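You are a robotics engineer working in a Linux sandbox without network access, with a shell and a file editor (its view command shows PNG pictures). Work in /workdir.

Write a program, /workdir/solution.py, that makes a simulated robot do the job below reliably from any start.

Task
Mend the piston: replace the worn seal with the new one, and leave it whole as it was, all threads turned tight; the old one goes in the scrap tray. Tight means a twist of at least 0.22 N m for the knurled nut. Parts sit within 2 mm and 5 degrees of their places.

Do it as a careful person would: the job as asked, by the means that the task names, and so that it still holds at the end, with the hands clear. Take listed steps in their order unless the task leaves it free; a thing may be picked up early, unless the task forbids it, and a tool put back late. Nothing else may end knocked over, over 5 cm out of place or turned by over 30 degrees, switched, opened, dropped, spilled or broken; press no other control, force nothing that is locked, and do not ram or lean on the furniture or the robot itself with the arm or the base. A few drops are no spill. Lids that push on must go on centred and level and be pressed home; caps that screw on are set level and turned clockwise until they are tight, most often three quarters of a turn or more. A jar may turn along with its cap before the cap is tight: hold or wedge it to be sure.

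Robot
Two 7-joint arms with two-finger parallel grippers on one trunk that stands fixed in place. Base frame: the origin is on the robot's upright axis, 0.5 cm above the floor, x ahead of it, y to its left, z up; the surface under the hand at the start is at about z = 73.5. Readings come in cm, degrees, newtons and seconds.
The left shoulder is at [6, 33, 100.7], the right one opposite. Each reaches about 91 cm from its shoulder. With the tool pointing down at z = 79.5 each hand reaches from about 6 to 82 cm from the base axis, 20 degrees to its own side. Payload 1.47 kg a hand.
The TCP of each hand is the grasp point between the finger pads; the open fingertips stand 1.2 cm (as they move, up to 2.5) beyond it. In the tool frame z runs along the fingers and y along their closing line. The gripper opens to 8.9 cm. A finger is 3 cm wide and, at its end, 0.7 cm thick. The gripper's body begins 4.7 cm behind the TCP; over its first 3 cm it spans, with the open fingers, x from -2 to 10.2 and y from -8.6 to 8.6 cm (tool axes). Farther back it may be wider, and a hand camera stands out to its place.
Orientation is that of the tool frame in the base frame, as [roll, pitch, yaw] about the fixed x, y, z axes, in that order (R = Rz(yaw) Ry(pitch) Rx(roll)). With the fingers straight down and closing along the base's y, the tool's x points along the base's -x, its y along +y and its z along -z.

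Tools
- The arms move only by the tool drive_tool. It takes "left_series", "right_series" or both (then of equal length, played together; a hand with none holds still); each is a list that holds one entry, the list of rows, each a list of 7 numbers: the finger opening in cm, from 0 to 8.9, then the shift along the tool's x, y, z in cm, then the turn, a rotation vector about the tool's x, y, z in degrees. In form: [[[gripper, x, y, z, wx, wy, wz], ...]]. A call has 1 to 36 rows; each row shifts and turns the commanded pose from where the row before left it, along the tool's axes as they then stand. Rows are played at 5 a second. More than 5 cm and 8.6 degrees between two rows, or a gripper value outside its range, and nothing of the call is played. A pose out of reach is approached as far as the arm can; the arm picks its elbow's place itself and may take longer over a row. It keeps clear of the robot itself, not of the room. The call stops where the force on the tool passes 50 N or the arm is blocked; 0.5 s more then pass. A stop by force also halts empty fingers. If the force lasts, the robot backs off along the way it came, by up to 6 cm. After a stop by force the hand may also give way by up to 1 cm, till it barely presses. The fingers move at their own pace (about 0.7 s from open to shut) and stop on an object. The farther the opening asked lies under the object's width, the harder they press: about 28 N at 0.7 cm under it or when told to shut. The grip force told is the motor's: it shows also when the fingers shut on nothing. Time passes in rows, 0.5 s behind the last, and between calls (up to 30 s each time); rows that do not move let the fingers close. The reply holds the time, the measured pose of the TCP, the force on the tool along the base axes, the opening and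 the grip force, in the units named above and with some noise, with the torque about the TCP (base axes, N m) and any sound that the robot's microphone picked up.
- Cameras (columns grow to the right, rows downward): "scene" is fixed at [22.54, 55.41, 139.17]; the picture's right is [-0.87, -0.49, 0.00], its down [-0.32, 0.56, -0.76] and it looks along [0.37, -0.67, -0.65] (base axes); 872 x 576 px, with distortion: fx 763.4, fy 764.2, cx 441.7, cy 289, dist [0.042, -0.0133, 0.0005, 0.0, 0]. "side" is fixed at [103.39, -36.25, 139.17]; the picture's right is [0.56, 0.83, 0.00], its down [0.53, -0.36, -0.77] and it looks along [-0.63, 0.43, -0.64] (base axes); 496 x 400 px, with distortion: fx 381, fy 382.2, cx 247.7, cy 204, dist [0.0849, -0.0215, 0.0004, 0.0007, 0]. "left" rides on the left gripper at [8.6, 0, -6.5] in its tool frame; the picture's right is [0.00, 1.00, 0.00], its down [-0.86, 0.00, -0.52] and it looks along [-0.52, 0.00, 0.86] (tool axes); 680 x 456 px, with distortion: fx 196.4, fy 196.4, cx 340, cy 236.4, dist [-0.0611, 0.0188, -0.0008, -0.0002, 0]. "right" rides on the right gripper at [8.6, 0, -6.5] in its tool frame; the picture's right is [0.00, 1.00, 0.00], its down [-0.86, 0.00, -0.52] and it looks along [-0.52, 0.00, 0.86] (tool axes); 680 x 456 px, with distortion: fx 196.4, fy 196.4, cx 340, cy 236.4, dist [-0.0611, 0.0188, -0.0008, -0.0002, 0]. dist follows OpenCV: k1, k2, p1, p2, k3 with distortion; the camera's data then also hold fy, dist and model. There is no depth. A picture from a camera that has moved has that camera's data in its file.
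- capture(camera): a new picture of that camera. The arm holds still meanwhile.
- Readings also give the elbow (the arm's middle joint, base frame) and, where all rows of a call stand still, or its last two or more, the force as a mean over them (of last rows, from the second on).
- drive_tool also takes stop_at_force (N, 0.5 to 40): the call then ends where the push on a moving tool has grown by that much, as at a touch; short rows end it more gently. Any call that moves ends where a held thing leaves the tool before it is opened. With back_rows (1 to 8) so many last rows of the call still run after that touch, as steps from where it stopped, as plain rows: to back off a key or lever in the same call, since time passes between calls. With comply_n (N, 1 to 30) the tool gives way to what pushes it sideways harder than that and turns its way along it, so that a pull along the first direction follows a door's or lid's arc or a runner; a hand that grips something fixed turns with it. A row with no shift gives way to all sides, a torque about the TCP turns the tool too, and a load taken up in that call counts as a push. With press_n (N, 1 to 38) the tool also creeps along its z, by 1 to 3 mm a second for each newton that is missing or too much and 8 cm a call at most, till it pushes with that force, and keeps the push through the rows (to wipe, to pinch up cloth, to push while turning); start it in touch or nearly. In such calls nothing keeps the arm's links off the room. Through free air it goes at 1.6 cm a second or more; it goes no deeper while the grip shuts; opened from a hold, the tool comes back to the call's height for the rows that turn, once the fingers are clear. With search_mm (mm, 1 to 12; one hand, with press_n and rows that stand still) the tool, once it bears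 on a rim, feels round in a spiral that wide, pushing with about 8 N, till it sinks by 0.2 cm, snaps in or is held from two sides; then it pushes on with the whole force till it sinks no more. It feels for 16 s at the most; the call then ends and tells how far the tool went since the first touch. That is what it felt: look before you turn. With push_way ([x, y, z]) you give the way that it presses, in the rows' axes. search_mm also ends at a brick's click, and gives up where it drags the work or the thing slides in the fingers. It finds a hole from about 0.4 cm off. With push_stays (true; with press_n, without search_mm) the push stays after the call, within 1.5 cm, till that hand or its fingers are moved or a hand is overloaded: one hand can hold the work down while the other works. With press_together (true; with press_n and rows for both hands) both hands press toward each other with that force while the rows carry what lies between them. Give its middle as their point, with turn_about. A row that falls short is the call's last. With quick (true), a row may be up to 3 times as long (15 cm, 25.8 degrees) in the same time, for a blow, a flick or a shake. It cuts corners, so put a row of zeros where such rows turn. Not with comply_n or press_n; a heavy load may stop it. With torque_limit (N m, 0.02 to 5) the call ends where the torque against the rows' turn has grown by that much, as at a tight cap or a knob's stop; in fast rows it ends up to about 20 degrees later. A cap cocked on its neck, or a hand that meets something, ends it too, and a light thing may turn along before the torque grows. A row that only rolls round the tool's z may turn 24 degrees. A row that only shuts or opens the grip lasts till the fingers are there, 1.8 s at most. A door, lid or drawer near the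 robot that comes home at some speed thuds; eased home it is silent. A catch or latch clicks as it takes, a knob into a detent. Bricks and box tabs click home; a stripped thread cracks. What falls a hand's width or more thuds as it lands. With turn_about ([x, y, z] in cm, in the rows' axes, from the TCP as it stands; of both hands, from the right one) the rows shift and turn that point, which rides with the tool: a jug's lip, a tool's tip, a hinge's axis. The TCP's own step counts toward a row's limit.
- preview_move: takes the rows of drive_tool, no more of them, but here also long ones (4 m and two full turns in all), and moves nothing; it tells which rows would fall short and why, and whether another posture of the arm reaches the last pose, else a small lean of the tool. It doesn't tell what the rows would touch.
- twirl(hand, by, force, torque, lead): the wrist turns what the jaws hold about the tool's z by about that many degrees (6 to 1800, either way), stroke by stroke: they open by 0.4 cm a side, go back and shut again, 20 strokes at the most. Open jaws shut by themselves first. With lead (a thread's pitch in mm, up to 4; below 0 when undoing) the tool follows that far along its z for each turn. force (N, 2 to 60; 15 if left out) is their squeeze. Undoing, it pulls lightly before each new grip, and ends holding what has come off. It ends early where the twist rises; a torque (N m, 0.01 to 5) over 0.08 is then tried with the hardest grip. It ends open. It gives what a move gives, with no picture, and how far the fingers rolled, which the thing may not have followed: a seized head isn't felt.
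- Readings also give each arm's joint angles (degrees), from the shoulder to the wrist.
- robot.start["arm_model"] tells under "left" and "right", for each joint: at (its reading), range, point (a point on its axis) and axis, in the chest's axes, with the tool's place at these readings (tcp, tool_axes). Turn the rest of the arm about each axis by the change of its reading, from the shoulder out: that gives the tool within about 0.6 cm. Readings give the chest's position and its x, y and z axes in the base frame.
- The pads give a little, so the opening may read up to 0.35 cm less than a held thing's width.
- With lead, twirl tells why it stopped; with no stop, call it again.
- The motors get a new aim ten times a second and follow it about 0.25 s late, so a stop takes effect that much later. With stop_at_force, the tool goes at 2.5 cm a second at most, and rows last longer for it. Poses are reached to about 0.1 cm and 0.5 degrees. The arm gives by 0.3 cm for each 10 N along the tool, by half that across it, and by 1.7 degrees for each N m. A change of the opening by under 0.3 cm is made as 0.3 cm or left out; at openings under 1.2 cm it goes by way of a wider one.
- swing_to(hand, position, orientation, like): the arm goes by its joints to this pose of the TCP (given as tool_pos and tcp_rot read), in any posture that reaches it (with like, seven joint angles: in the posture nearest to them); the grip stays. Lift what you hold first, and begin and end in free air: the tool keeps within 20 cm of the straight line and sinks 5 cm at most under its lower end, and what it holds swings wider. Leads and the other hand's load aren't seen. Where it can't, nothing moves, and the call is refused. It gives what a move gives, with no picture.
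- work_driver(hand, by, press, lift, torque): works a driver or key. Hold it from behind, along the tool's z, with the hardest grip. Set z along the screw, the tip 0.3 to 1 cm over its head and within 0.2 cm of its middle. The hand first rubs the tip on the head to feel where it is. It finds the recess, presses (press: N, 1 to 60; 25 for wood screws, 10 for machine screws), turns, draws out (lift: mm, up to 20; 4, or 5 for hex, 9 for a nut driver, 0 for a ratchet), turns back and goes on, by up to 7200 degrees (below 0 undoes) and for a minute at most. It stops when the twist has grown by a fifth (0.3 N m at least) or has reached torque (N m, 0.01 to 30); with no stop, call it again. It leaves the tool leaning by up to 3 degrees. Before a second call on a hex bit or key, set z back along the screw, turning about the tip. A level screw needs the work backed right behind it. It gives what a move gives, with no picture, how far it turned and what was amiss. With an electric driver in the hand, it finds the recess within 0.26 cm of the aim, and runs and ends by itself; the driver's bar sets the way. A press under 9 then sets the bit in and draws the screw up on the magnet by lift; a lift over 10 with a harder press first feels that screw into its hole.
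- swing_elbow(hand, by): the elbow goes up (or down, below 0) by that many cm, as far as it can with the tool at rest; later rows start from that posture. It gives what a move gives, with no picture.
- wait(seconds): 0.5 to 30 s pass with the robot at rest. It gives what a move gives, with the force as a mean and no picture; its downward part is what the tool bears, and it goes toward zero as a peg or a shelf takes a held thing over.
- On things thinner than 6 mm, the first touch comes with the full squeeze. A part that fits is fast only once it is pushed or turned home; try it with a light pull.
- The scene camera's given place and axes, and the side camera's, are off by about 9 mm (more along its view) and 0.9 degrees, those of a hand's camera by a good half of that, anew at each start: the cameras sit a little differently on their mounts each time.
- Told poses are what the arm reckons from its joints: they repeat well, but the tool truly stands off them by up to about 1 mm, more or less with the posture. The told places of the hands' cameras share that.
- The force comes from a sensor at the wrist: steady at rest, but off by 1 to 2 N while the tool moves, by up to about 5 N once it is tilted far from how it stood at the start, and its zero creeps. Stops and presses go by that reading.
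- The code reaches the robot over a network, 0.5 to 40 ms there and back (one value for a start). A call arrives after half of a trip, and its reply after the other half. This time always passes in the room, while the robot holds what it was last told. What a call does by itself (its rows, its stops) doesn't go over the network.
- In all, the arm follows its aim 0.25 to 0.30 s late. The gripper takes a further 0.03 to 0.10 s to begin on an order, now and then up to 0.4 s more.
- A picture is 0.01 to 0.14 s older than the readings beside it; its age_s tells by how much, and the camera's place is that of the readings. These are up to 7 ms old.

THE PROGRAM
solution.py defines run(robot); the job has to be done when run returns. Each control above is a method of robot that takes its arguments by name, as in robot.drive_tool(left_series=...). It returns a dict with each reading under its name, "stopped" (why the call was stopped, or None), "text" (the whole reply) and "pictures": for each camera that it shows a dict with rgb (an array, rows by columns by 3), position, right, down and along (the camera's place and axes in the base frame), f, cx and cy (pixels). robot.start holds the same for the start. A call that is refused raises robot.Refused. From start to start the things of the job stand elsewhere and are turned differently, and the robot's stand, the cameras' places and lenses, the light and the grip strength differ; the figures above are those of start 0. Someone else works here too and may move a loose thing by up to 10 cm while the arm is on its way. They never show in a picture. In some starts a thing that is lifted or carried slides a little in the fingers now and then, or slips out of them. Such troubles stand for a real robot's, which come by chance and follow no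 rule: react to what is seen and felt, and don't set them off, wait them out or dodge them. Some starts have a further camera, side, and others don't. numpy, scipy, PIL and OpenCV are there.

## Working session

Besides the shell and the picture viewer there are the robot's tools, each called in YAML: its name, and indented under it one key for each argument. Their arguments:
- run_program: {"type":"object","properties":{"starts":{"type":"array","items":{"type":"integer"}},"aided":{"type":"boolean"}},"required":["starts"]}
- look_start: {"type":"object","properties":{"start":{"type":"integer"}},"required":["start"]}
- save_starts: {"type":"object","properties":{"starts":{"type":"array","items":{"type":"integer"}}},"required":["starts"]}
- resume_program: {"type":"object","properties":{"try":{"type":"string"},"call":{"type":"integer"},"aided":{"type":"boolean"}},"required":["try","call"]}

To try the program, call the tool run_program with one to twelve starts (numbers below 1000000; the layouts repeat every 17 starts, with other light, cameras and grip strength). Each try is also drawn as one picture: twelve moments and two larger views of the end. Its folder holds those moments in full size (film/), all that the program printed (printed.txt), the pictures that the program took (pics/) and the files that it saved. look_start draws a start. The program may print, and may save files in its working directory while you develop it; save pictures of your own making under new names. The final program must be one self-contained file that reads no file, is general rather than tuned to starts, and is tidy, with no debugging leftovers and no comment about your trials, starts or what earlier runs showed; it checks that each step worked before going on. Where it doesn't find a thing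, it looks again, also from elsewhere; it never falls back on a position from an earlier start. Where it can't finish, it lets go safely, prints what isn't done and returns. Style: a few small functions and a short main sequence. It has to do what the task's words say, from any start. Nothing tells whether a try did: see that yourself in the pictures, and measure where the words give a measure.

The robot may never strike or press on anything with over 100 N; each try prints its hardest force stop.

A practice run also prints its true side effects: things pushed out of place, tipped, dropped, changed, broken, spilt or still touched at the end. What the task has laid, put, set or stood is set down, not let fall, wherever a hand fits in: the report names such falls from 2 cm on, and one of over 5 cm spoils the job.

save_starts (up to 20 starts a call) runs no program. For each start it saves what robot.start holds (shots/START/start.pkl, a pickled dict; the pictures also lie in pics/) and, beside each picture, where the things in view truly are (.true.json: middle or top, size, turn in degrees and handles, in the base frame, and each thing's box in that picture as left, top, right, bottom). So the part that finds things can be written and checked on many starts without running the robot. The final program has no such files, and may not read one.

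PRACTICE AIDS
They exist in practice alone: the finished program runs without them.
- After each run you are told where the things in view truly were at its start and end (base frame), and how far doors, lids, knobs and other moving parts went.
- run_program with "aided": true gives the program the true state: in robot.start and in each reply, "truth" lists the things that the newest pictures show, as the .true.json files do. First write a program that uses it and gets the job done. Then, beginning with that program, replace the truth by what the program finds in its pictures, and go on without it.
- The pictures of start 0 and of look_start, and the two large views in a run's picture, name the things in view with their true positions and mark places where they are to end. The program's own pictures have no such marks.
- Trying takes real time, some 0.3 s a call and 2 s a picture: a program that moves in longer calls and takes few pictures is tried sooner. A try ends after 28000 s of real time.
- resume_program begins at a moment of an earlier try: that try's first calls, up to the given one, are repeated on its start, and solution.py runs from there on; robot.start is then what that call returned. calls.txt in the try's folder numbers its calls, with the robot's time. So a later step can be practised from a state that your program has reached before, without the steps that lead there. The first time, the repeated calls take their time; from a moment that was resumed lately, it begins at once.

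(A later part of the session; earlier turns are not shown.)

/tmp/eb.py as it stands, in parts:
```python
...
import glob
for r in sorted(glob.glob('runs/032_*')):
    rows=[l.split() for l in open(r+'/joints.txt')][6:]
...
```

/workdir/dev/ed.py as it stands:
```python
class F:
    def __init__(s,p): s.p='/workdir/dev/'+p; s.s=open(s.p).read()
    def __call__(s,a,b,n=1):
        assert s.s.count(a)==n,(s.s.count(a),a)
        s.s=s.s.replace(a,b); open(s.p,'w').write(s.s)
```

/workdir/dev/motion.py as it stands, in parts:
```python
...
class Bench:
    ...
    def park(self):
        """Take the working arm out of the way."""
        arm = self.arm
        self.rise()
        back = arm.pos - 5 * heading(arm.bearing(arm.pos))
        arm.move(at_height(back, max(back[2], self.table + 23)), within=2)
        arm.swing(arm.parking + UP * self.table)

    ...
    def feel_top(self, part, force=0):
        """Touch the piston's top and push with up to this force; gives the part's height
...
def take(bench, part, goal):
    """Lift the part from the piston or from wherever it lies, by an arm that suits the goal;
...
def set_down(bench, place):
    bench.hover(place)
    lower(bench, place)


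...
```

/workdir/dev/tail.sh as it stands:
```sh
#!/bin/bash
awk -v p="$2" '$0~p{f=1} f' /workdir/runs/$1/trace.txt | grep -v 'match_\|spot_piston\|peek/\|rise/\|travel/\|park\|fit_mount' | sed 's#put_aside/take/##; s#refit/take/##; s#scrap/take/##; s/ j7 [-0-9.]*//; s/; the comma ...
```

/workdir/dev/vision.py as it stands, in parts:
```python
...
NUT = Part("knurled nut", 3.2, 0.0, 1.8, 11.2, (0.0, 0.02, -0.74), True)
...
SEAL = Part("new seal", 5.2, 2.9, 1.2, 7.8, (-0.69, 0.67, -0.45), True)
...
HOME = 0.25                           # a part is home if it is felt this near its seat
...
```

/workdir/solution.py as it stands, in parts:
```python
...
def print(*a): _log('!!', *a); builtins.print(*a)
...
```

run_program:
  starts: [341,342,345,349,350,351,352,355,356]
  aided: true

```text
start 341: the program ran to its end; ended at 669 s after 250 calls; force stops 0; side effects: none; picture: runs/035_start341/film.png
truly, at the start (base frame, cm): filler piston middle [43.0, 1.4, 80.2], turned -113.0 degrees; seal middle [42.4, -24.6, 75.2], turned -107.0 degrees; guide ring middle [43.0, 1.4, 83.8], turned -113.0 degrees; end plate middle [43.0, 1.4, 84.9], turned -113.0 degrees; knurled nut middle [43.0, 1.4, 86.3], turned -113.0 degrees; worn seal middle [43.0, 1.4, 82.6], turned -113.0 degrees; scrap tray top [45.9, 21.1, 74.6], turned -83.0 degrees; service tray middle [42.4, -24.6, 74.8], turned -107.0 degrees; scrap tray middle [45.9, 21.1, 75.7], turned -83.0 degrees; piston leaflet middle [75.7, -7.2, 87.5], turned -105.0 degrees
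truly, at the end (base frame, cm): filler piston middle [43.0, 1.4, 80.2], turned -113.0 degrees; seal middle [43.0, 1.4, 82.6], turned -87.0 degrees; guide ring middle [43.0, 1.4, 83.8], turned -113.0 degrees; end plate middle [43.0, 1.4, 84.9], turned -114.0 degrees; knurled nut middle [43.0, 1.4, 86.3], turned 44.0 degrees; worn seal middle [46.1, 21.2, 75.2], turned -94.0 degrees; scrap tray top [46.0, 21.1, 74.6], turned -83.0 degrees; service tray middle [42.4, -24.6, 74.8], turned -107.0 degrees; scrap tray middle [46.0, 21.1, 75.7], turned -83.0 degrees
The nut took a twist of 0.36 N m.
The piston is mended.

start 342: the program ran to its end; ended at 667 s after 247 calls; force stops 0; side effects: none; picture: runs/035_start342/film.png
truly, at the start (base frame, cm): filler piston middle [60.6, 11.7, 80.6], turned -61.0 degrees; seal middle [47.1, -15.3, 75.6], turned -85.0 degrees; guide ring middle [60.6, 11.7, 84.2], turned -61.0 degrees; end plate middle [60.6, 11.7, 85.3], turned -61.0 degrees; knurled nut middle [60.6, 11.7, 86.7], turned -61.0 degrees; worn seal middle [60.6, 11.7, 83.0], turned -61.0 degrees; scrap tray top [50.4, 31.2, 75.0], turned -70.0 degrees; scrap tray middle [50.4, 31.2, 76.1], turned -70.0 degrees; service tray middle [47.1, -15.3, 75.2], turned -85.0 degrees
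truly, at the end (base frame, cm): filler piston middle [60.6, 11.7, 80.6], turned -61.0 degrees; seal middle [60.7, 11.7, 83.0], turned -72.0 degrees; guide ring middle [60.6, 11.7, 84.2], turned -64.0 degrees; end plate middle [60.6, 11.7, 85.3], turned -64.0 degrees; knurled nut middle [60.6, 11.7, 86.7], turned 81.0 degrees; worn seal middle [50.6, 31.1, 75.6], turned -42.0 degrees; scrap tray top [50.4, 31.2, 75.0], turned -70.0 degrees; scrap tray middle [50.4, 31.2, 76.1], turned -70.0 degrees; service tray middle [47.1, -15.3, 75.2], turned -85.0 degrees
The nut took a twist of 0.37 N m.
The piston is mended.

start 345: the program ran to its end; ended at 749 s after 285 calls; force stops 0; side effects: none; picture: runs/035_start345/film.png
truly, at the start (base frame, cm): filler piston middle [57.4, -19.7, 80.0], turned -71.0 degrees; seal middle [43.5, -41.4, 75.1], turned -107.0 degrees; guide ring middle [57.4, -19.7, 83.7], turned -71.0 degrees; end plate middle [57.4, -19.7, 84.8], turned -71.0 degrees; knurled nut middle [57.4, -19.7, 86.2], turned -71.0 degrees; worn seal middle [57.4, -19.7, 82.5], turned -71.0 degrees; scrap tray top [57.0, 2.3, 74.5], turned -107.0 degrees; service tray middle [43.5, -41.4, 74.7], turned -107.0 degrees; scrap tray middle [57.0, 2.3, 75.6], turned -107.0 degrees
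truly, at the end (base frame, cm): filler piston middle [57.4, -19.7, 80.0], turned -70.0 degrees; seal middle [57.4, -19.7, 82.5], turned -80.0 degrees; guide ring middle [57.3, -19.7, 83.7], turned -69.0 degrees; end plate middle [57.3, -19.7, 84.8], turned -1.0 degrees; knurled nut middle [57.4, -19.7, 86.2], turned -97.0 degrees; worn seal middle [56.9, 2.3, 75.1], turned -47.0 degrees; scrap tray top [57.1, 2.3, 74.5], turned -107.0 degrees; service tray middle [43.5, -41.4, 74.7], turned -107.0 degrees
Trouble: the end plate is not home.
Trouble: the end plate is not home.
The nut took a twist of 0.36 N m.
The piston is mended.

start 349: the program ran to its end; ended at 724 s after 270 calls; force stops 0; side effects: none; picture: runs/035_start349/film.png
truly, at the start (base frame, cm): filler piston middle [50.0, -2.0, 80.3], turned -76.0 degrees; seal middle [51.3, -28.0, 75.3], turned -84.0 degrees; guide ring middle [50.0, -2.0, 83.9], turned -76.0 degrees; end plate middle [50.0, -2.0, 85.0], turned -76.0 degrees; knurled nut middle [50.0, -2.0, 86.4], turned -76.0 degrees; worn seal middle [50.0, -2.0, 82.7], turned -76.0 degrees; scrap tray top [63.1, 12.6, 74.7], turned -101.0 degrees; scrap tray middle [63.1, 12.6, 75.8], turned -101.0 degrees; service tray middle [51.3, -28.0, 74.9], turned -84.0 degrees
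truly, at the end (base frame, cm): filler piston middle [50.0, -2.0, 80.3], turned -76.0 degrees; seal middle [50.0, -2.0, 82.7], turned -55.0 degrees; guide ring middle [50.0, -2.0, 83.9], turned -75.0 degrees; end plate middle [50.0, -2.0, 85.0], turned -75.0 degrees; knurled nut middle [50.0, -2.0, 86.4], turned 76.0 degrees; worn seal middle [62.9, 12.2, 75.3], turned -62.0 degrees; scrap tray top [63.1, 12.6, 74.7], turned -101.0 degrees; service tray middle [51.3, -28.0, 74.9], turned -84.0 degrees
Trouble: the end plate is not where it was seen.
The nut took a twist of 0.37 N m.
The piston is mended.

start 350: the program ran to its end; ended at 699 s after 274 calls; force stops 0; side effects: none; picture: runs/035_start350/film.png
truly, at the start (base frame, cm): filler piston middle [45.2, -0.7, 80.8], turned -71.0 degrees; seal middle [47.3, -25.2, 75.9], turned -88.0 degrees; guide ring middle [45.2, -0.7, 84.5], turned -71.0 degrees; end plate middle [45.2, -0.7, 85.6], turned -71.0 degrees; knurled nut middle [45.2, -0.7, 87.0], turned -71.0 degrees; worn seal middle [45.2, -0.7, 83.3], turned -71.0 degrees; scrap tray top [57.6, 17.2, 75.3], turned -87.0 degrees; scrap tray middle [57.6, 17.2, 76.4], turned -87.0 degrees; service tray middle [47.3, -25.2, 75.5], turned -88.0 degrees
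truly, at the end (base frame, cm): filler piston middle [45.2, -0.7, 80.8], turned -71.0 degrees; seal middle [45.2, -0.6, 83.3], turned -64.0 degrees; guide ring middle [45.2, -0.6, 84.5], turned -73.0 degrees; end plate middle [45.2, -0.7, 85.6], turned -74.0 degrees; knurled nut middle [45.2, -0.7, 87.0], turned -110.0 degrees; worn seal middle [57.6, 16.9, 75.9], turned -53.0 degrees; scrap tray top [57.6, 17.2, 75.3], turned -87.0 degrees; service tray middle [47.3, -25.2, 75.5], turned -88.0 degrees; scrap tray middle [57.6, 17.2, 76.4], turned -87.0 degrees
The nut took a twist of 0.38 N m.
The piston is mended.

start 351: the program ran to its end; ended at 676 s after 252 calls; force stops 0; side effects: none; picture: runs/035_start351/film.png
truly, at the start (base frame, cm): filler piston middle [63.5, 4.1, 79.0], turned -104.0 degrees; seal middle [72.8, -21.1, 74.0], turned -64.0 degrees; guide ring middle [63.5, 4.1, 82.6], turned -104.0 degrees; end plate middle [63.5, 4.1, 83.7], turned -104.0 degrees; knurled nut middle [63.5, 4.1, 85.1], turned -104.0 degrees; worn seal middle [63.5, 4.1, 81.4], turned -104.0 degrees; scrap tray top [65.9, 23.4, 73.4], turned -90.0 degrees; scrap tray middle [65.9, 23.4, 74.5], turned -90.0 degrees; service tray middle [72.8, -21.1, 73.6], turned -64.0 degrees
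truly, at the end (base frame, cm): filler piston middle [63.5, 4.1, 79.0], turned -104.0 degrees; seal middle [63.5, 4.1, 81.4], turned -43.0 degrees; guide ring middle [63.4, 4.1, 82.6], turned -104.0 degrees; end plate middle [63.4, 4.1, 83.7], turned -104.0 degrees; knurled nut middle [63.5, 4.1, 85.1], turned 54.0 degrees; worn seal middle [65.8, 23.2, 74.0], turned -86.0 degrees; scrap tray top [65.9, 23.4, 73.4], turned -90.0 degrees; scrap tray middle [65.9, 23.4, 74.5], turned -90.0 degrees
The nut took a twist of 0.41 N m.
The piston is mended.

start 352: the program ran to its end; ended at 668 s after 242 calls; force stops 0; side effects: none; picture: runs/035_start352/film.png
truly, at the start (base frame, cm): filler piston middle [62.1, 3.3, 80.0], turned -115.0 degrees; seal middle [47.8, -17.8, 75.1], turned -92.0 degrees; guide ring middle [62.1, 3.3, 83.7], turned -115.0 degrees; end plate middle [62.1, 3.3, 84.8], turned -115.0 degrees; knurled nut middle [62.1, 3.3, 86.2], turned -115.0 degrees; worn seal middle [62.1, 3.3, 82.5], turned -115.0 degrees; scrap tray top [66.8, 24.1, 74.5], turned -121.0 degrees; service tray middle [47.8, -17.8, 74.7], turned -92.0 degrees; scrap tray middle [66.8, 24.1, 75.6], turned -121.0 degrees
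truly, at the end (base frame, cm): filler piston middle [62.1, 3.3, 80.0], turned -115.0 degrees; seal middle [62.1, 3.3, 82.5], turned -86.0 degrees; guide ring middle [62.1, 3.3, 83.7], turned -119.0 degrees; end plate middle [62.1, 3.2, 84.8], turned -119.0 degrees; knurled nut middle [62.1, 3.3, 86.2], turned 19.0 degrees; worn seal middle [66.2, 24.0, 75.1], turned -100.0 degrees; scrap tray top [66.8, 24.1, 74.5], turned -121.0 degrees; service tray middle [47.8, -17.8, 74.7], turned -92.0 degrees; scrap tray middle [66.8, 24.1, 75.6], turned -121.0 degrees
The nut took a twist of 0.40 N m.
The piston is mended.

start 355: the program ran to its end; ended at 661 s after 242 calls; force stops 0; side effects: none; picture: runs/035_start355/film.png
truly, at the start (base frame, cm): filler piston middle [43.8, 17.9, 79.0], turned -75.0 degrees; seal middle [48.3, -6.7, 74.0], turned -105.0 degrees; guide ring middle [43.8, 17.9, 82.6], turned -75.0 degrees; end plate middle [43.8, 17.9, 83.7], turned -75.0 degrees; knurled nut middle [43.8, 17.9, 85.1], turned -75.0 degrees; worn seal middle [43.8, 17.9, 81.4], turned -75.0 degrees; scrap tray top [47.2, 33.9, 73.4], turned -80.0 degrees; service tray middle [48.3, -6.7, 73.6], turned -105.0 degrees; piston leaflet middle [75.9, 15.5, 86.3], turned -83.0 degrees; scrap tray middle [47.2, 33.9, 74.5], turned -80.0 degrees
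truly, at the end (base frame, cm): filler piston middle [43.8, 17.9, 79.0], turned -75.0 degrees; seal middle [43.8, 17.9, 81.4], turned -94.0 degrees; guide ring middle [43.9, 17.9, 82.6], turned -77.0 degrees; end plate middle [43.9, 17.9, 83.7], turned -79.0 degrees; knurled nut middle [43.8, 17.9, 85.1], turned 71.0 degrees; worn seal middle [47.0, 33.6, 74.0], turned -22.0 degrees; scrap tray top [47.2, 33.9, 73.4], turned -80.0 degrees; scrap tray middle [47.2, 33.9, 74.5], turned -80.0 degrees; service tray middle [48.3, -6.8, 73.6], turned -105.0 degrees
The nut took a twist of 0.36 N m.
The piston is mended.

start 356: the program ran to its end; ended at 707 s after 267 calls; force stops 0; side effects: none; picture: runs/035_start356/film.png
truly, at the start (base frame, cm): filler piston middle [68.8, 3.8, 79.8], turned -87.0 degrees; seal middle [54.1, -21.3, 74.9], turned -86.0 degrees; guide ring middle [68.8, 3.8, 83.5], turned -87.0 degrees; end plate middle [68.8, 3.8, 84.6], turned -87.0 degrees; knurled nut middle [68.8, 3.8, 86.0], turned -87.0 degrees; worn seal middle [68.8, 3.8, 82.3], turned -87.0 degrees; scrap tray top [59.8, 21.5, 74.3], turned -89.0 degrees; scrap tray middle [59.8, 21.5, 75.4], turned -89.0 degrees; service tray middle [54.1, -21.3, 74.5], turned -86.0 degrees
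truly, at the end (base frame, cm): filler piston middle [68.8, 3.8, 79.8], turned -87.0 degrees; seal middle [68.9, 3.8, 82.3], turned -54.0 degrees; guide ring middle [68.8, 3.8, 83.5], turned -87.0 degrees; end plate middle [68.8, 3.8, 84.6], turned -87.0 degrees; knurled nut middle [68.8, 3.8, 86.0], turned 63.0 degrees; worn seal middle [59.7, 21.3, 74.9], turned -74.0 degrees; scrap tray top [59.8, 21.5, 74.3], turned -89.0 degrees; service tray middle [54.1, -21.3, 74.5], turned -86.0 degrees; scrap tray middle [59.8, 21.5, 75.4], turned -89.0 degrees
The nut took a twist of 0.38 N m.
The piston is mended.
```

```bash
cd /workdir && grep -c 'leant\|blocked\|out of reach' runs/035_*/trace.txt | tr '\n' ' '; echo; sed -i 's#runs/032_#runs/035_#' /tmp/eb.py; python3 /tmp/eb.py | tail -n +3 | cut -c1-130; n=$(grep -n -m1 'is not home' runs/035_start345/trace.txt | cut -d: -f1); sed -n "$((n-45)),$((n+75))p" runs/035_start345/trace.txt | grep -v 'match_\|peek/\|rise/\|park\|fit_mount' | sed 's#refit/take/##; s/ j7 [-0-9.]*//; s/; the commanded pose.*//; s/Tz [-0-9.]* //; s/array//g' | cut -c1-170
```

```text
runs/035_start341/trace.txt:0 runs/035_start342/trace.txt:0 runs/035_start345/trace.txt:0 runs/035_start349/trace.txt:0 runs/035_start350/trace.txt:0 runs/035_start351/trace.txt:0 runs/035_start352/trace.txt:0 runs/035_start355/trace.txt:0 runs/035_start356/trace.txt:0 
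035_start341 left 33.9 ('135', 'refit/take/choose_arm/park/move', ['19.4', '-19.5', '-2.4']) wall 63.2
035_start341 right 33.8 ('174', 'refit/take/choose_arm/park/swing', ['2.2', '-35.5', '-1.9']) wall 7.5
035_start342 left 34.5 ('112', 'scrap/set_down/lower/descend', ['-11.5', '15.8', '13.3']) wall 65.8
035_start342 right 32.9 ('10', 'survey/choose_arm/park/swing', ['-0.2', '-35.2', '0.2']) wall 8.4
035_start345 right 43.2 ('69', 'put_aside/free_spot/peek/cross/move', ['-91.0', '23.5', '116.2']) wall 3.7
035_start349 left 33.8 ('67', 'put_aside/choose_arm/park/swing', ['2.2', '-35.2', '-1.9']) wall 64.8
035_start349 right 34.1 ('89', 'put_aside/take/choose_arm/park/swing', ['3.2', '-35.5', '-2.6']) wall 7.2
035_start350 left 33.8 ('242', 'refit/take/choose_arm/park/swing', ['2.5', '-34.8', '-1.7']) wall 69.7
035_start350 right 33.7 ('70', 'put_aside/take/choose_arm/park/swing', ['2.0', '-35.2', '-1.5']) wall 7.6
035_start351 left 34.7 ('116', '_scrap_tray/visit/search/peek/cross/move', ['-9.0', '31.8', '23.6']) wall 63.2
035_start351 right 33.2 ('174', 'refit/take/choose_arm/park/swing', ['0.7', '-35.2', '-0.4']) wall 8.2
035_start352 left 34.7 ('118', 'scrap_tray/locate/search/peek/cross/move', ['-8.2', '33.0', '21.7']) wall 63.6
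035_start352 right 32.9 ('10', 'survey/choose_arm/park/swing', ['-0.2', '-35.3', '0.1']) wall 8.4
035_start355 left 39.9 ('56', 'put_aside/free_spot/peek/cross/move', ['39.6', '-33.9', '-8.9']) wall 62.2
035_start355 right 33.0 ('10', 'survey/choose_arm/park/swing', ['0.0', '-35.3', '-0.1']) wall 8.3
035_start356 left 34.9 ('112', 'scrap/set_down/lower/descend', ['-11.7', '32.8', '26.3']) wall 65.3
035_start356 right 33.0 ('10', 'survey/choose_arm/park/swing', ['0.1', '-35.2', '0.1']) wall 8.3
      {'guide ring': ([57.4, -19.7, 83.7], -70.0, 0)}
   > spot_piston ('', (([ 57.43, -19.73,  76.22, 199.33]), 1.0))
172 436.2 refit/feel_top/travel/cross/move r [57.42, -19.71, 90.75] [180.0, -0.3, 159.2] F [-0.1, 0.0, -0.2] w 3.53 gf 0.0 
173 439.9 refit/feel_top/descend r [57.44, -19.7, 86.93] [180.0, -0.3, 159.2] F [0.1, 0.0, -0.1] w 3.53 gf 0.1 row 15 (right hand): touch
174 440.8 refit/feel_top/descend/nudge r [57.46, -19.69, 86.91] [180.0, -0.2, 159.2] F [-1.1, -0.9, 4.0] w 3.53 gf 0.2 
   > feel_top guide ring -0.01 axis err [ 0.03 -0.03]
   > spot_part ('end plate', (([ 40.24, -10.32,  73.94]), 0.68))
178 446.9 pick_up/hover/travel/cross/move r [40.24, -10.34, 90.78] [-179.9, 0.2, 178.6] F [0.1, -0.1, -0.1] w 7.03 gf 0.1 
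179 451.5 pick_up/descend r [40.22, -10.33, 81.73] [-179.8, 0.1, 178.6] F [0.3, 0.0, -0.1] w 7.03 gf 0.0 
   > spot_part ('end plate', (([ 40.1 , -10.36,  74.08]), 0.88))
181 454.8 pick_up/grip/descend r [40.2, -10.34, 76.32] [-179.8, 0.0, 178.6] F [0.0, -0.2, -0.1] w 7.03 gf 0.1 
182 456.1 pick_up/grip/set_jaws r [40.2, -10.32, 76.34] [-179.9, 0.0, 178.6] F [0.0, 0.6, 0.4] w 4.68 gf 27.9 
   > grip ('end plate', 'hold', ([-0.04,  0.  ,  2.45]), 'err', ([ 0.24, -0.15, -0.23]))
      {'end plate': ([57.3, -19.6, 88.9], -69.0, 0)}
   > spot_piston ('', (([ 57.38, -19.73,  75.96, 199.43]), 1.0))
186 466.6 refit/slip_on/travel/cross/move r [57.34, -19.77, 90.79] [179.9, -0.2, 159.5] F [0.3, -0.2, -1.3] w 4.68 gf 28.1 
187 468.2 refit/slip_on/descend r [57.36, -19.71, 89.71] [179.9, -0.2, 159.5] F [0.1, -0.2, -1.4] w 4.68 gf 27.6 
188 470.6 refit/slip_on/descend r [57.39, -19.72, 88.06] [-180.0, -0.2, 159.5] F [1.3, -0.8, -0.5] w 4.68 gf 28.2 row 9 (right hand): touch
189 471.6 refit/slip_on/descend/nudge r [57.41, -19.74, 88.01] [179.9, 0.0, 159.4] F [1.6, -1.9, 1.5] w 4.68 gf 27.9 
190 477.0 refit/slip_on/wiggle r [57.48, -19.77, 86.84] [179.8, -0.1, 159.4] F [2.4, -1.1, -0.7] w 4.64 gf 27.9 
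191 477.9 refit/slip_on/push/nudge r [57.46, -19.78, 86.67] [179.9, -0.2, 159.4] F [1.9, -1.7, 1.4] w 4.64 gf 28.4 
192 479.3 refit/set_jaws r [57.39, -19.71, 86.57] [179.9, -0.2, 159.4] F [0.2, 0.0, 0.1] w 6.19 gf 0.0 
      {'end plate': ([57.4, -19.7, 84.8], -66.0, 0)}
   > spot_piston ('', (([ 57.38, -19.78,  75.97, 199.32]), 1.0))
196 485.0 refit/feel_top/travel/cross/move r [57.42, -19.76, 90.76] [-179.9, 0.3, 159.4] F [0.4, -0.3, -0.3] w 3.53 gf 0.0 
197 488.2 refit/feel_top/descend r [57.41, -19.87, 87.58] [-179.9, 0.3, 159.4] F [0.2, 0.0, 0.0] w 3.53 gf 0.0 row 13 (right hand): touch
198 489.2 refit/feel_top/descend/nudge r [57.43, -19.86, 87.58] [-180.0, 0.3, 159.4] F [-1.5, 0.1, 4.1] w 3.53 gf 0.6 
   > feel_top end plate -0.34 axis err [-0.02 -0.08]
!! Trouble: the end plate is not home.
      {'end plate': ([57.4, -19.6, 84.8], -66.0, 0)}
   > spot_piston ('', (([ 57.37, -19.78,  76.  , 199.33]), 1.0))
202 494.5 take_off/feel_top/travel/cross/move r [57.34, -19.71, 90.77] [-179.9, 0.3, 159.4] F [-0.1, 0.0, -0.3] w 3.49 gf 0.1 
203 497.7 take_off/feel_top/descend r [57.37, -19.75, 87.59] [-179.9, 0.2, 159.4] F [0.1, -0.2, -0.2] w 3.53 gf 0.1 row 13 (right hand): touch
204 498.7 take_off/feel_top/descend/nudge r [57.37, -19.74, 87.59] [180.0, 0.2, 159.4] F [-1.4, -0.3, 4.3] w 3.53 gf 0.3 
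   > feel_top end plate -0.33 axis err [-0.03 -0.08]
205 499.9 take_off/move r [57.31, -19.74, 88.38] [-179.9, 0.3, 159.4] F [0.2, -0.3, 0.0] w 3.53 gf 0.0 
206 501.5 take_off/set_jaws r [57.31, -19.74, 88.38] [-179.9, 0.3, 158.9] F [0.3, -0.1, -0.3] w 6.99 gf 0.1 
207 503.0 take_off/grip/descend r [57.37, -19.81, 87.0] [-179.9, 0.3, 158.9] F [0.5, 0.0, 0.0] w 6.99 gf 0.1 
208 504.6 take_off/grip/set_jaws r [57.36, -19.8, 87.0] [-179.9, 0.2, 159.2] F [-0.1, 0.0, 0.1] w 4.64 gf 27.7 
   > grip ('end plate', 'hold', ([0.02, 0.  , 2.51]), 'err', ([-0.03, -0.18,  0.19]))
      {'end plate': ([57.4, -19.7, 88.6], -66.0, 0)}
   > spot_piston ('', (([ 57.36, -19.77,  75.96, 199.36]), 1.0))
212 510.1 refit/slip_on/travel/cross/move r [57.28, -19.78, 90.8] [-179.9, 0.3, 159.7] F [0.0, -0.1, -1.5] w 4.64 gf 28.4 
213 511.7 refit/slip_on/descend r [57.46, -19.83, 89.68] [-179.9, 0.3, 159.7] F [0.2, -0.2, -1.3] w 4.64 gf 28.1 
214 515.0 refit/slip_on/descend r [57.33, -19.73, 87.0] [-179.9, 0.3, 159.7] F [0.1, -0.1, 0.1] w 4.64 gf 28.1 row 14 (right hand): touch
215 516.0 refit/slip_on/descend/nudge r [57.33, -19.73, 87.0] [-179.9, 0.2, 159.7] F [-0.4, -0.2, 2.4] w 4.64 gf 28.0 
216 517.4 refit/set_jaws r [57.35, -19.71, 86.8] [-179.9, 0.2, 159.7] F [0.2, -0.2, 0.1] w 6.19 gf 0.0 
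      {'end plate': ([57.3, -19.6, 84.8], -65.0, 0)}
   > spot_piston ('', (([ 57.4 , -19.77,  75.96, 199.31]), 1.0))
220 522.8 refit/feel_top/travel/cross/move r [57.32, -19.81, 90.83] [179.9, -0.2, 159.2] F [0.0, 0.2, -0.3] w 3.49 gf 0.1 
221 526.1 refit/feel_top/descend r [57.47, -19.87, 87.58] [179.9, -0.2, 159.2] F [0.0, -0.4, 0.8] w 3.49 gf 0.3 row 14 (right hand): touch
222 527.0 refit/feel_top/descend/nudge r [57.49, -19.84, 87.58] [179.9, -0.2, 159.1] F [-1.1, 0.2, 3.8] w 3.53 gf 0.5 
   > feel_top end plate -0.34 axis err [-0.   -0.07]
!! Trouble: the end plate is not home.
      {'end plate': ([57.4, -19.7, 84.8], -65.0, 0)}
   > spot_piston ('', (([ 57.48, -19.65,  76.25, 199.35]), 1.0))
228 549.6 take_off/feel_top/travel/cross/move r [57.44, -19.67, 90.82] [179.8, -0.1, 100.0] F [0.0, 0.0, 0.3] w 3.49 gf 0.1 
229 552.6 take_off/feel_top/descend r [57.49, -19.66, 87.95] [179.8, -0.1, 100.0] F [0.3, 0.0, 0.7] w 3.49 gf 0.2 row 13 (right hand): touch
230 553.6 take_off/feel_top/descend/nudge r [57.5, -19.66, 87.95] [179.8, -0.1, 100.0] F [-1.4, -0.6, 3.9] w 3.53 gf 0.7 
   > feel_top end plate 0.03 axis err [0.08 0.05]
231 554.8 take_off/move r [57.49, -19.66, 88.74] [179.8, -0.1, 100.0] F [0.2, -0.4, -0.2] w 3.49 gf 0.1 
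232 556.3 take_off/set_jaws r [57.49, -19.66, 88.75] [179.8, -0.1, 100.0] F [0.2, -0.1, 0.0] w 6.99 gf 0.1 
233 558.1 take_off/grip/descend r [57.41, -19.73, 86.93] [179.8, -0.1, 100.0] F [0.0, 0.0, -0.1] w 6.99 gf 0.1 
234 559.7 take_off/grip/set_jaws r [57.42, -19.72, 86.95] [179.8, -0.1, 100.0] F [0.2, -0.3, 0.2] w 4.64 gf 28.1 
   > grip ('end plate', 'hold', ([0.07, 0.  , 2.44]), 'err', ([0.08, 0.05, 0.19]))
      {'end plate': ([57.4, -19.7, 88.7], -6.0, 1)}
   > spot_piston ('', (([ 57.49, -19.66,  76.27, 199.34]), 1.0))
238 566.6 refit/slip_on/travel/cross/move r [57.56, -19.61, 90.78] [179.9, -0.1, 159.8] F [0.1, 0.1, -1.7] w 4.64 gf 27.7 
239 568.2 refit/slip_on/descend r [57.57, -19.74, 89.65] [179.9, -0.1, 159.8] F [0.0, 0.1, -1.4] w 4.64 gf 28.2 
240 570.2 refit/slip_on/descend r [57.54, -19.72, 88.4] [179.9, -0.2, 159.8] F [0.0, -0.1, -1.4] w 4.64 gf 27.9 row 7 (right hand): touch
241 571.1 refit/slip_on/descend/nudge r [57.55, -19.69, 88.23] [179.9, -0.2, 159.8] F [0.0, -0.1, -1.5] w 4.64 gf 27.8 
242 573.2 refit/slip_on/descend r [57.52, -19.68, 86.93] [179.9, -0.1, 159.8] F [0.0, -0.3, 0.4] w 4.64 gf 27.8 row 7 (right hand): touch
243 574.2 refit/slip_on/descend/nudge r [57.52, -19.68, 86.93] [179.8, 0.0, 159.8] F [-0.7, -0.7, 2.2] w 4.64 gf 27.9 
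244 575.6 refit/set_jaws r [57.52, -19.68, 86.76] [179.8, 0.0, 159.8] F [-0.2, -0.2, -0.1] w 6.19 gf 0.1 
      {'end plate': ([57.4, -19.7, 84.8], -5.0, 0)}
   > spot_piston ('', (([ 57.5 , -19.64,  76.28, 199.33]), 1.0))
248 582.6 refit/feel_top/travel/cross/move r [57.5, -19.62, 90.78] [-179.8, -0.1, 99.8] F [-0.1, 0.0, 0.0] w 3.49 gf 0.1 
249 585.7 refit/feel_top/descend r [57.54, -19.6, 87.95] [-179.8, -0.1, 99.8] F [0.3, -0.1, 0.1] w 3.49 gf 0.1 row 13 (right hand): touch
250 586.7 refit/feel_top/descend/nudge r [57.55, -19.61, 87.93] [180.0, -0.1, 99.8] F [-0.6, -0.2, 3.2] w 3.49 gf 0.1 
   > feel_top end plate 0.01 axis err [0.1  0.06]
```

```bash
cd /workdir && for r in runs/032_* runs/035_*; do awk -v r=$r 'NR>6{a=$6<0?-$6:$6; if(a>m[$2])m[$2]=a; if(!($2 in n)||$9<n[$2])n[$2]=$9; b=$10<0?-$10:$10; if(b>w[$2])w[$2]=b} END{printf "%s",r; for(k in m) printf "  %s max|j3| %s minj6 %s max|j7| %s",k,m[k],n[k],w[k]; print ""}' $r/joints.txt; done; awk 'NR>6 && ($6-p>8||p-$6>8){print; p=$6}' runs/035_start345/joints.txt | cut -c1-140 | head -40
```

```text
runs/032_start301  left max|j3| 38.6 minj6 31.5 max|j7| 165.7  right max|j3| 15.1 minj6 75.3 max|j7| 147
runs/032_start318  left max|j3| 37.2 minj6 33.1 max|j7| 166.2  right max|j3| 14.9 minj6 75.3 max|j7| 146.7
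runs/032_start321  left max|j3| 23.9 minj6 19.6 max|j7| 154.4  right max|j3| 15.3 minj6 78.7 max|j7| 146.7
runs/032_start324  left max|j3| 28.3 minj6 22.6 max|j7| 160.3  right max|j3| 15.1 minj6 24.3 max|j7| 152.9
runs/032_start328  right max|j3| 33.8 minj6 26.9 max|j7| 161.9
runs/035_start341  left max|j3| 30.7 minj6 23.2 max|j7| 155  right max|j3| 26.6 minj6 26.0 max|j7| 152.6
runs/035_start342  left max|j3| 38.1 minj6 30.2 max|j7| 171.3  right max|j3| 15.6 minj6 75.2 max|j7| 142.8
runs/035_start345  right max|j3| 127.2 minj6 27.6 max|j7| 175.8
runs/035_start349  left max|j3| 44.6 minj6 30.1 max|j7| 174.3  right max|j3| 33.4 minj6 26.7 max|j7| 151.5
runs/035_start350  left max|j3| 28.9 minj6 26.1 max|j7| 151.8  right max|j3| 55.9 minj6 26.6 max|j7| 175.7
runs/035_start351  left max|j3| 34.3 minj6 33.3 max|j7| 166.9  right max|j3| 17.6 minj6 57.4 max|j7| 148.1
runs/035_start352  left max|j3| 39.1 minj6 32.8 max|j7| 160.7  right max|j3| 15.3 minj6 75.2 max|j7| 143.3
runs/035_start355  left max|j3| 23.1 minj6 18.1 max|j7| 155.3  right max|j3| 15.2 minj6 75.4 max|j7| 143
runs/035_start356  left max|j3| 38.7 minj6 34.1 max|j7| 160.1  right max|j3| 23.0 minj6 33.5 max|j7| 148.6
7 right survey/search/peek/cross/move 14.3 20.4 14.5 81.2 -5.2 79.0 -141.6
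11 right survey/choose_arm/calibrate/peek/cross/move 6.1 -2.2 2.5 130.5 0.4 51.6 -46.0
27 right survey/search/peek/cross/move 14.0 21.1 15.0 79.4 -5.3 80.4 -141.8
43 right put_aside/take/take_off/work_loose/twirl -38.3 28.4 60.3 108.4 -28.4 59.7 -175.7
46 right put_aside/set_down/lower/descend -18.2 30.0 49.5 122.2 -34.3 42.5 -121.1
50 right put_aside/set_down/lower/rise/move -29.5 15.8 63.0 117.9 -17.1 56.0 -132.7
56 right put_aside/take/take_off/feel_top/descend -33.8 27.2 54.6 109.3 -26.7 57.0 -126.7
63 right put_aside/set_down/hover/travel/cross/move -35.5 -18.2 66.1 134.2 20.4 55.5 -161.1
64 right put_aside/set_down/lower/descend -85.3 -16.6 120.9 140.7 26.6 33.6 -164.5
71 right put_aside/take/take_off/feel_top/visit_piston/visit/search/peek/cross/move -39.0 28.3 62.1 106.7 -28.3 62.4 -125.9
81 right put_aside/set_down/hover/travel/cross/move -27.5 22.2 74.8 117.9 -25.5 58.3 -121.4
82 right put_aside/set_down/lower/descend -13.0 34.1 56.3 122.5 -41.4 44.7 -111.4
86 right put_aside/set_down/lower/rise/move -26.3 21.6 73.3 118.1 -24.9 57.9 -121.8
87 right scrap/take/take_off/feel_top/visit_piston/visit/search/peek/cross/move -38.1 27.1 60.3 106.9 -26.3 61.8 -127.2
109 right scrap/set_down/lower/descend -0.7 53.7 49.0 86.0 -43.7 61.1 -121.1
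121 right refit/take/pick_up/descend -69.9 -1.0 57.1 145.5 1.8 35.0 -146.4
154 right refit/take/pick_up/visit/search/peek/cross/move -26.1 20.0 72.7 118.3 -22.9 57.3 -123.3
157 right refit/take/pick_up/descend -15.1 29.5 59.4 122.1 -35.0 47.7 -115.5
161 right refit/take/rise/move -26.3 20.6 73.3 117.9 -23.4 58.3 -122.8
162 right refit/slip_on/visit_piston/visit/search/peek/cross/move -37.4 26.2 59.4 107.4 -25.9 61.1 -126.9
179 right refit/take/pick_up/descend -73.5 -12.5 107.9 139.8 19.3 37.9 -159.2
181 right refit/take/pick_up/grip/descend -88.4 -22.5 125.2 139.5 35.5 32.2 -170.7
183 right refit/take/rise/move -78.6 16.8 114.9 134.0 -18.9 54.8 -130.2
224 right park/move -87.5 -14.3 96.0 113.1 15.8 66.2 -157.0
225 right park/swing 2.1 -35.3 -1.4 132.7 -0.9 82.4 -139.1
236 right refit/slip_on/visit_piston/visit/search/peek/cross/move 8.2 14.9 7.0 108.3 -2.5 56.8 -143.0
252 right refit/take/pick_up/visit/search/peek/cross/move 15.3 7.7 15.2 118.2 -3.0 54.3 -142.4
270 right refit/tighten/twirl 29.5 16.7 -16.3 110.4 6.0 53.1 160.6
271 right refit/tighten/twirl 10.6 15.6 4.3 111.5 -1.9 51.6 6.7
278 right refit/feel_top/visit_piston/visit/search/peek/cross/move -5.9 15.8 22.2 108.4 -6.9 56.8 -140.0
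285 right withdraw/park/swing 2.0 -35.4 -1.4 132.7 -0.9 82.5 -139.3
```

```bash
cd /workdir && for r in runs/023_* runs/030_* runs/032_* runs/035_*; do grep -B3 -m1 'work_loose/twirl' $r/trace.txt | grep 'set_jaws\|twirl' | sed 's/.*\(set_jaws\|twirl\) \([lr]\) \[[^]]*\] \[[^,]*, [^,]*, \([^]]*\)\].* j7 \([-0-9.]*\).*/\2 yaw \3 j7 \4/' | tr '\n' ' '; echo $r; done | sort | cut -c1-80; grep -m1 'work_loose/twirl' runs/035_start345/trace.txt | cut -c1-600; grep -m2 'tighten/twirl' runs/035_start345/trace.txt | cut -c1-600
```

```text
l yaw -166.4 j7 -141.0 l yaw 144.4 j7 158.1 runs/035_start342
l yaw -166.4 j7 -148.8 l yaw 143.8 j7 153.8 runs/023_start206
l yaw -166.5 j7 -143.4 l yaw 133.4 j7 153.1 runs/032_start321
l yaw -166.7 j7 -145.1 l yaw 133.2 j7 154.3 runs/035_start355
l yaw -166.8 j7 -148.6 l yaw 142.8 j7 152.3 runs/030_start313
l yaw -169.7 j7 -139.9 l yaw 140.9 j7 158.8 runs/035_start356
l yaw -169.9 j7 -146.7 l yaw 140.7 j7 157.6 runs/023_start203
l yaw -170.6 j7 -147.4 l yaw 139.6 j7 153.8 runs/023_start200
l yaw -171.8 j7 -139.9 l yaw 138.4 j7 155.4 runs/035_start351
l yaw -172.0 j7 -147.0 l yaw 137.4 j7 153.7 runs/023_start208
l yaw -172.6 j7 -148.0 l yaw 137.9 j7 153.6 runs/030_start310
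l yaw -172.9 j7 -139.0 l yaw 137.2 j7 155.9 runs/035_start352
l yaw -172.9 j7 -147.1 l yaw 137.1 j7 152.3 runs/023_start114
l yaw -172.9 j7 -147.2 l yaw 136.9 j7 154.0 runs/032_start318
l yaw -173.1 j7 -147.2 l yaw 136.9 j7 153.4 runs/032_start301
l yaw -173.6 j7 -147.5 l yaw 136.7 j7 156.8 runs/030_start314
l yaw -174.6 j7 -145.9 l yaw 135.8 j7 154.5 runs/030_start309
l yaw -178.6 j7 -132.8 l yaw 131.2 j7 166.1 runs/035_start349
l yaw -178.7 j7 -140.4 l yaw 131.1 j7 164.0 runs/030_start315
l yaw 179.2 j7 -137.2 l yaw 109.3 j7 149.8 runs/035_start341
l yaw 179.7 j7 -139.9 l yaw 119.6 j7 159.0 runs/032_start324
r yaw -177.4 j7 -145.8 r yaw -156.9 j7 -154.0 runs/023_start204
r yaw -179.5 j7 -140.6 r yaw -159.7 j7 -149.2 runs/023_start201
r yaw 159.1 j7 -148.4 r yaw 169.2 j7 -150.5 runs/023_start209
r yaw 159.5 j7 -147.8 r yaw 169.5 j7 -150.6 runs/032_start328
r yaw 159.5 j7 -149.0 r yaw 169.7 j7 -151.3 runs/030_start311
r yaw 159.7 j7 -142.7 r yaw 179.6 j7 -160.4 runs/035_start345
r yaw 176.4 j7 -146.9 r yaw -173.8 j7 -145.3 runs/030_start312
r yaw 177.9 j7 -134.2 r yaw -162.3 j7 -148.1 runs/023_start103
r yaw 177.9 j7 -134.5 r yaw -162.0 j7 -148.6 runs/023_start205
r yaw 178.0 j7 -147.0 r yaw -171.8 j7 -145.4 runs/023_start207
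r yaw 178.6 j7 -125.4 r yaw -140.3 j7 -152.8 runs/023_start202
r yaw 179.4 j7 -135.6 r yaw -160.8 j7 -152.0 runs/035_start350
r yaw 179.4 j7 -141.2 r yaw -160.6 j7 -154.3 runs/030_start316
42 122.2 put_aside/take/take_off/work_loose/twirl r [57.47, -19.75, 88.6] [178.9, 0.4, 179.6] F [0.1, 0.0, 0.1] Tz 0.0 w 4.96 gf 0.1 j7 -160.4  fingers rolled: -740.0 strokes: 5
270 691.9 refit/tighten/twirl r [57.42, -19.73, 88.64] [179.9, 0.6, -150.4] F [0.3, 0.0, -0.3] Tz 0.01 w 4.91 gf 0.0 j7 160.6  fingers rolled: 1210.0 strokes: 7
271 727.4 refit/tighten/twirl r [57.41, -19.71, 88.52] [179.8, -1.3, 9.2] F [0.5, 0.1, -0.4] Tz 0.01 w 4.91 gf 0.1 j7 6.7 the twist at the wrist rose to the torque asked for fingers rolled: 232.0 strokes: 4
```

```bash
cd /workdir && for r in runs/023_* runs/029_* runs/030_* runs/032_* runs/035_*; do grep 'work_loose/twirl' $r/trace.txt | sed 's/.*twirl \([lr]\) .* w \([0-9.]*\) .* j7 \([-0-9.]*\) .*rolled: \([-0-9.]*\) strokes: \([0-9]*\).*/\1 w\2 j7 \3 by \4 n\5;/' | tr '\n' ' '; echo $r; done | sort | grep '^r' | cut -c1-150; echo; for r in runs/029_* runs/035_*; do grep 'tighten/twirl' $r/trace.txt | sed 's/.*twirl \([lr]\) .* w \([0-9.]*\) .* j7 \([-0-9.]*\) .*rolled: \([-0-9.]*\) strokes: \([0-9]*\).*/\1 w\2 j7 \3 by \4 n\5;/' | tr '\n' ' '; echo $r; done | sort | cut -c1-150; sed -n '40,45p' runs/035_start345/joints.txt; grep twirl runs/035_start350/joints.txt runs/032_start328/joints.txt -h
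```

```text
r w4.96 j7 -160.4 by -740.0 n5; r w3.36 j7 -175.7 by -750.0 n5; runs/035_start345
r w5.0 j7 -154.3 by -740.0 n5; r w3.28 j7 -153.5 by -720.0 n5; runs/030_start316
r w5.01 j7 -152.8 by -761.0 n6; r w3.27 j7 -160.7 by -730.0 n5; runs/023_start202
r w5.03 j7 -148.6 by -740.0 n5; r w3.28 j7 -156.5 by -730.0 n5; runs/023_start205
r w5.04 j7 -145.4 by -730.0 n5; r w3.31 j7 -161.2 by -740.0 n5; runs/023_start207
r w5.04 j7 -148.1 by -740.0 n5; r w3.29 j7 -157.5 by -730.0 n5; runs/023_start103
r w5.04 j7 -150.6 by -730.0 n5; r w3.29 j7 -158.9 by -730.0 n5; runs/032_start328
r w5.04 j7 -151.3 by -730.0 n5; r w3.35 j7 -158.3 by -730.0 n5; runs/030_start311
r w5.04 j7 -152.0 by -740.0 n5; r w3.28 j7 -175.6 by -750.0 n5; runs/035_start350
r w5.05 j7 -150.5 by -730.0 n5; r w3.27 j7 -159.0 by -730.0 n5; runs/023_start209
r w5.08 j7 -149.2 by -740.0 n5; r w3.37 j7 -156.0 by -730.0 n5; runs/023_start201
r w5.08 j7 -154.0 by -740.0 n5; r w3.36 j7 -161.1 by -730.0 n5; runs/023_start204
r w5.09 j7 -145.3 by -730.0 n5; r w3.36 j7 -161.1 by -740.0 n5; runs/030_start312

l w4.91 j7 -171.3 by 940.0 n6; l w5.0 j7 -108.1 by 490.0 n5; runs/035_start342
l w4.91 j7 -174.3 by 950.0 n6; l w4.99 j7 -96.1 by 490.0 n5; runs/035_start349
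l w4.99 j7 -155.5 by 920.0 n6; l w4.93 j7 -99.2 by 490.0 n5; runs/035_start356
l w4.99 j7 -156.6 by 920.0 n6; l w4.99 j7 -99.0 by 489.0 n5; runs/029_start305
l w4.99 j7 -160.7 by 930.0 n6; l w4.99 j7 -104.9 by 488.0 n5; runs/035_start352
l w5.0 j7 -144.9 by 910.0 n6; l w5.0 j7 -99.3 by 498.0 n5; runs/029_start307
l w5.0 j7 -151.6 by 920.0 n6; l w5.0 j7 -103.3 by 500.0 n5; runs/035_start351
l w5.0 j7 -153.8 by 920.0 n6; l w5.0 j7 -105.7 by 499.0 n5; runs/029_start301
l w5.01 j7 -154.2 by 920.0 n6; l w5.01 j7 -111.1 by 499.0 n5; runs/029_start300
l w5.02 j7 -171.0 by 940.0 n6; l w4.92 j7 -111.0 by 490.0 n5; runs/029_start308
l w5.07 j7 -144.5 by 910.0 n6; l w5.11 j7 -115.1 by 510.0 n5; runs/029_start302
l w5.08 j7 -154.7 by 920.0 n6; l w5.0 j7 -101.2 by 540.0 n5; runs/035_start341
l w5.08 j7 -155.3 by 910.0 n6; l w5.12 j7 -4.0 by 544.0 n6; runs/035_start355
l w5.08 j7 -155.9 by 920.0 n6; l w5.04 j7 -102.4 by 511.0 n5; runs/029_start303
l w5.09 j7 -144.4 by 910.0 n6; l w5.04 j7 -109.9 by 520.0 n5; runs/029_start306
l w5.09 j7 -155.4 by 910.0 n6; l w5.11 j7 -0.5 by 542.0 n6; runs/029_start304
r w4.91 j7 160.6 by 1210.0 n7; r w4.91 j7 6.7 by 232.0 n4; runs/035_start345
r w4.99 j7 159.6 by 1200.0 n7; r w4.99 j7 15.8 by 257.0 n4; runs/035_start350
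53 right put_aside/take/take_off/feel_top/visit_piston/visit/search/peek/cross/move -35.4 25.2 56.8 107.0 -23.9 60.9 -128.6
55 right put_aside/take/take_off/feel_top/travel/cross/move -35.5 24.7 56.9 107.6 -24.0 60.5 -128.5
56 right put_aside/take/take_off/feel_top/descend -33.8 27.2 54.6 109.3 -26.7 57.0 -126.7
57 right put_aside/take/take_off/feel_top/descend/nudge -33.9 27.1 54.7 109.4 -26.7 56.8 -126.8
58 right put_aside/take/take_off/move -34.3 26.3 55.2 109.0 -25.8 57.9 -127.3
59 right put_aside/take/take_off/set_jaws -34.3 26.3 55.2 109.0 -25.8 57.9 -127.3
58 right put_aside/take/take_off/work_loose/twirl 9.5 14.5 32.3 114.1 -10.4 54.5 -152.0
59 right put_aside/take/take_off/work_loose/twirl -4.1 16.4 46.9 113.8 -14.6 55.7 -175.6
259 right refit/tighten/twirl 38.1 11.4 1.4 114.9 -0.3 53.4 159.6
260 right refit/tighten/twirl 24.2 11.9 16.2 114.9 -4.3 53.4 15.8
42 right put_aside/take/take_off/work_loose/twirl 1.9 17.0 14.0 109.5 -6.0 54.4 -150.6
43 right put_aside/take/take_off/work_loose/twirl -6.8 16.8 23.5 109.2 -8.4 55.7 -158.9
215 right refit/tighten/twirl 27.6 16.8 -14.0 110.2 4.7 53.4 161.9
216 right refit/tighten/twirl 9.6 16.2 5.6 110.5 -2.8 52.8 7.5
```

```bash
cd /workdir/dev && cat > /tmp/e4.py <<'EOF'
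from ed import F
v=F('vision.py')
v('''HOME = 0.25                           # a part is home if it is felt this near its seat
''','''ABSENT, HOME = -0.5, 0.25             # a part is home if felt between these heights over its seat
''')
m=F('motion.py')
m("if lift < -0.5:","if lift < ABSENT:")
m('''    if abs(bench.feel_top(part, force={SEAL: 36, NUT: 0}.get(part, 8))) > HOME or not tight:
''','''    lift = bench.feel_top(part, force={SEAL: 36, NUT: 0}.get(part, 8))
    if not (tight and ABSENT < lift < HOME):
''')
m('''    take(bench, part, spot)
    set_down(bench, spot)
''','''    take(bench, part, spot)
    set_down(bench, spot)
    if part is NUT:
        bench.park()  # twirling leaves the elbow askew
''')
EOF
PYTHONPATH=. python3 /tmp/e4.py && cd .. && cat dev/vision.py dev/motion.py > solution.py && python3 -m py_compile solution.py && awk 'length>100' solution.py; wc -l solution.py; python3 -m pyflakes solution.py 2>&1 | head; grep -n 'open(\|truth\|pickle\|start [0-9]' solution.py; cp solution.py old/solution_v7.py; cp dev/vision.py old/vision_v7.py; cp dev/motion.py old/motion_v7.py; python3 -c "print([(s, s%17) for s in range(2006,2023)])"
```

```text
965 solution.py
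python3.13: No module named pyflakes
[(2006, 0), (2007, 1), (2008, 2), (2009, 3), (2010, 4), (2011, 5), (2012, 6), (2013, 7), (2014, 8), (2015, 9), (2016, 10), (2017, 11), (2018, 12), (2019, 13), (2020, 14), (2021, 15), (2022, 16)]
```

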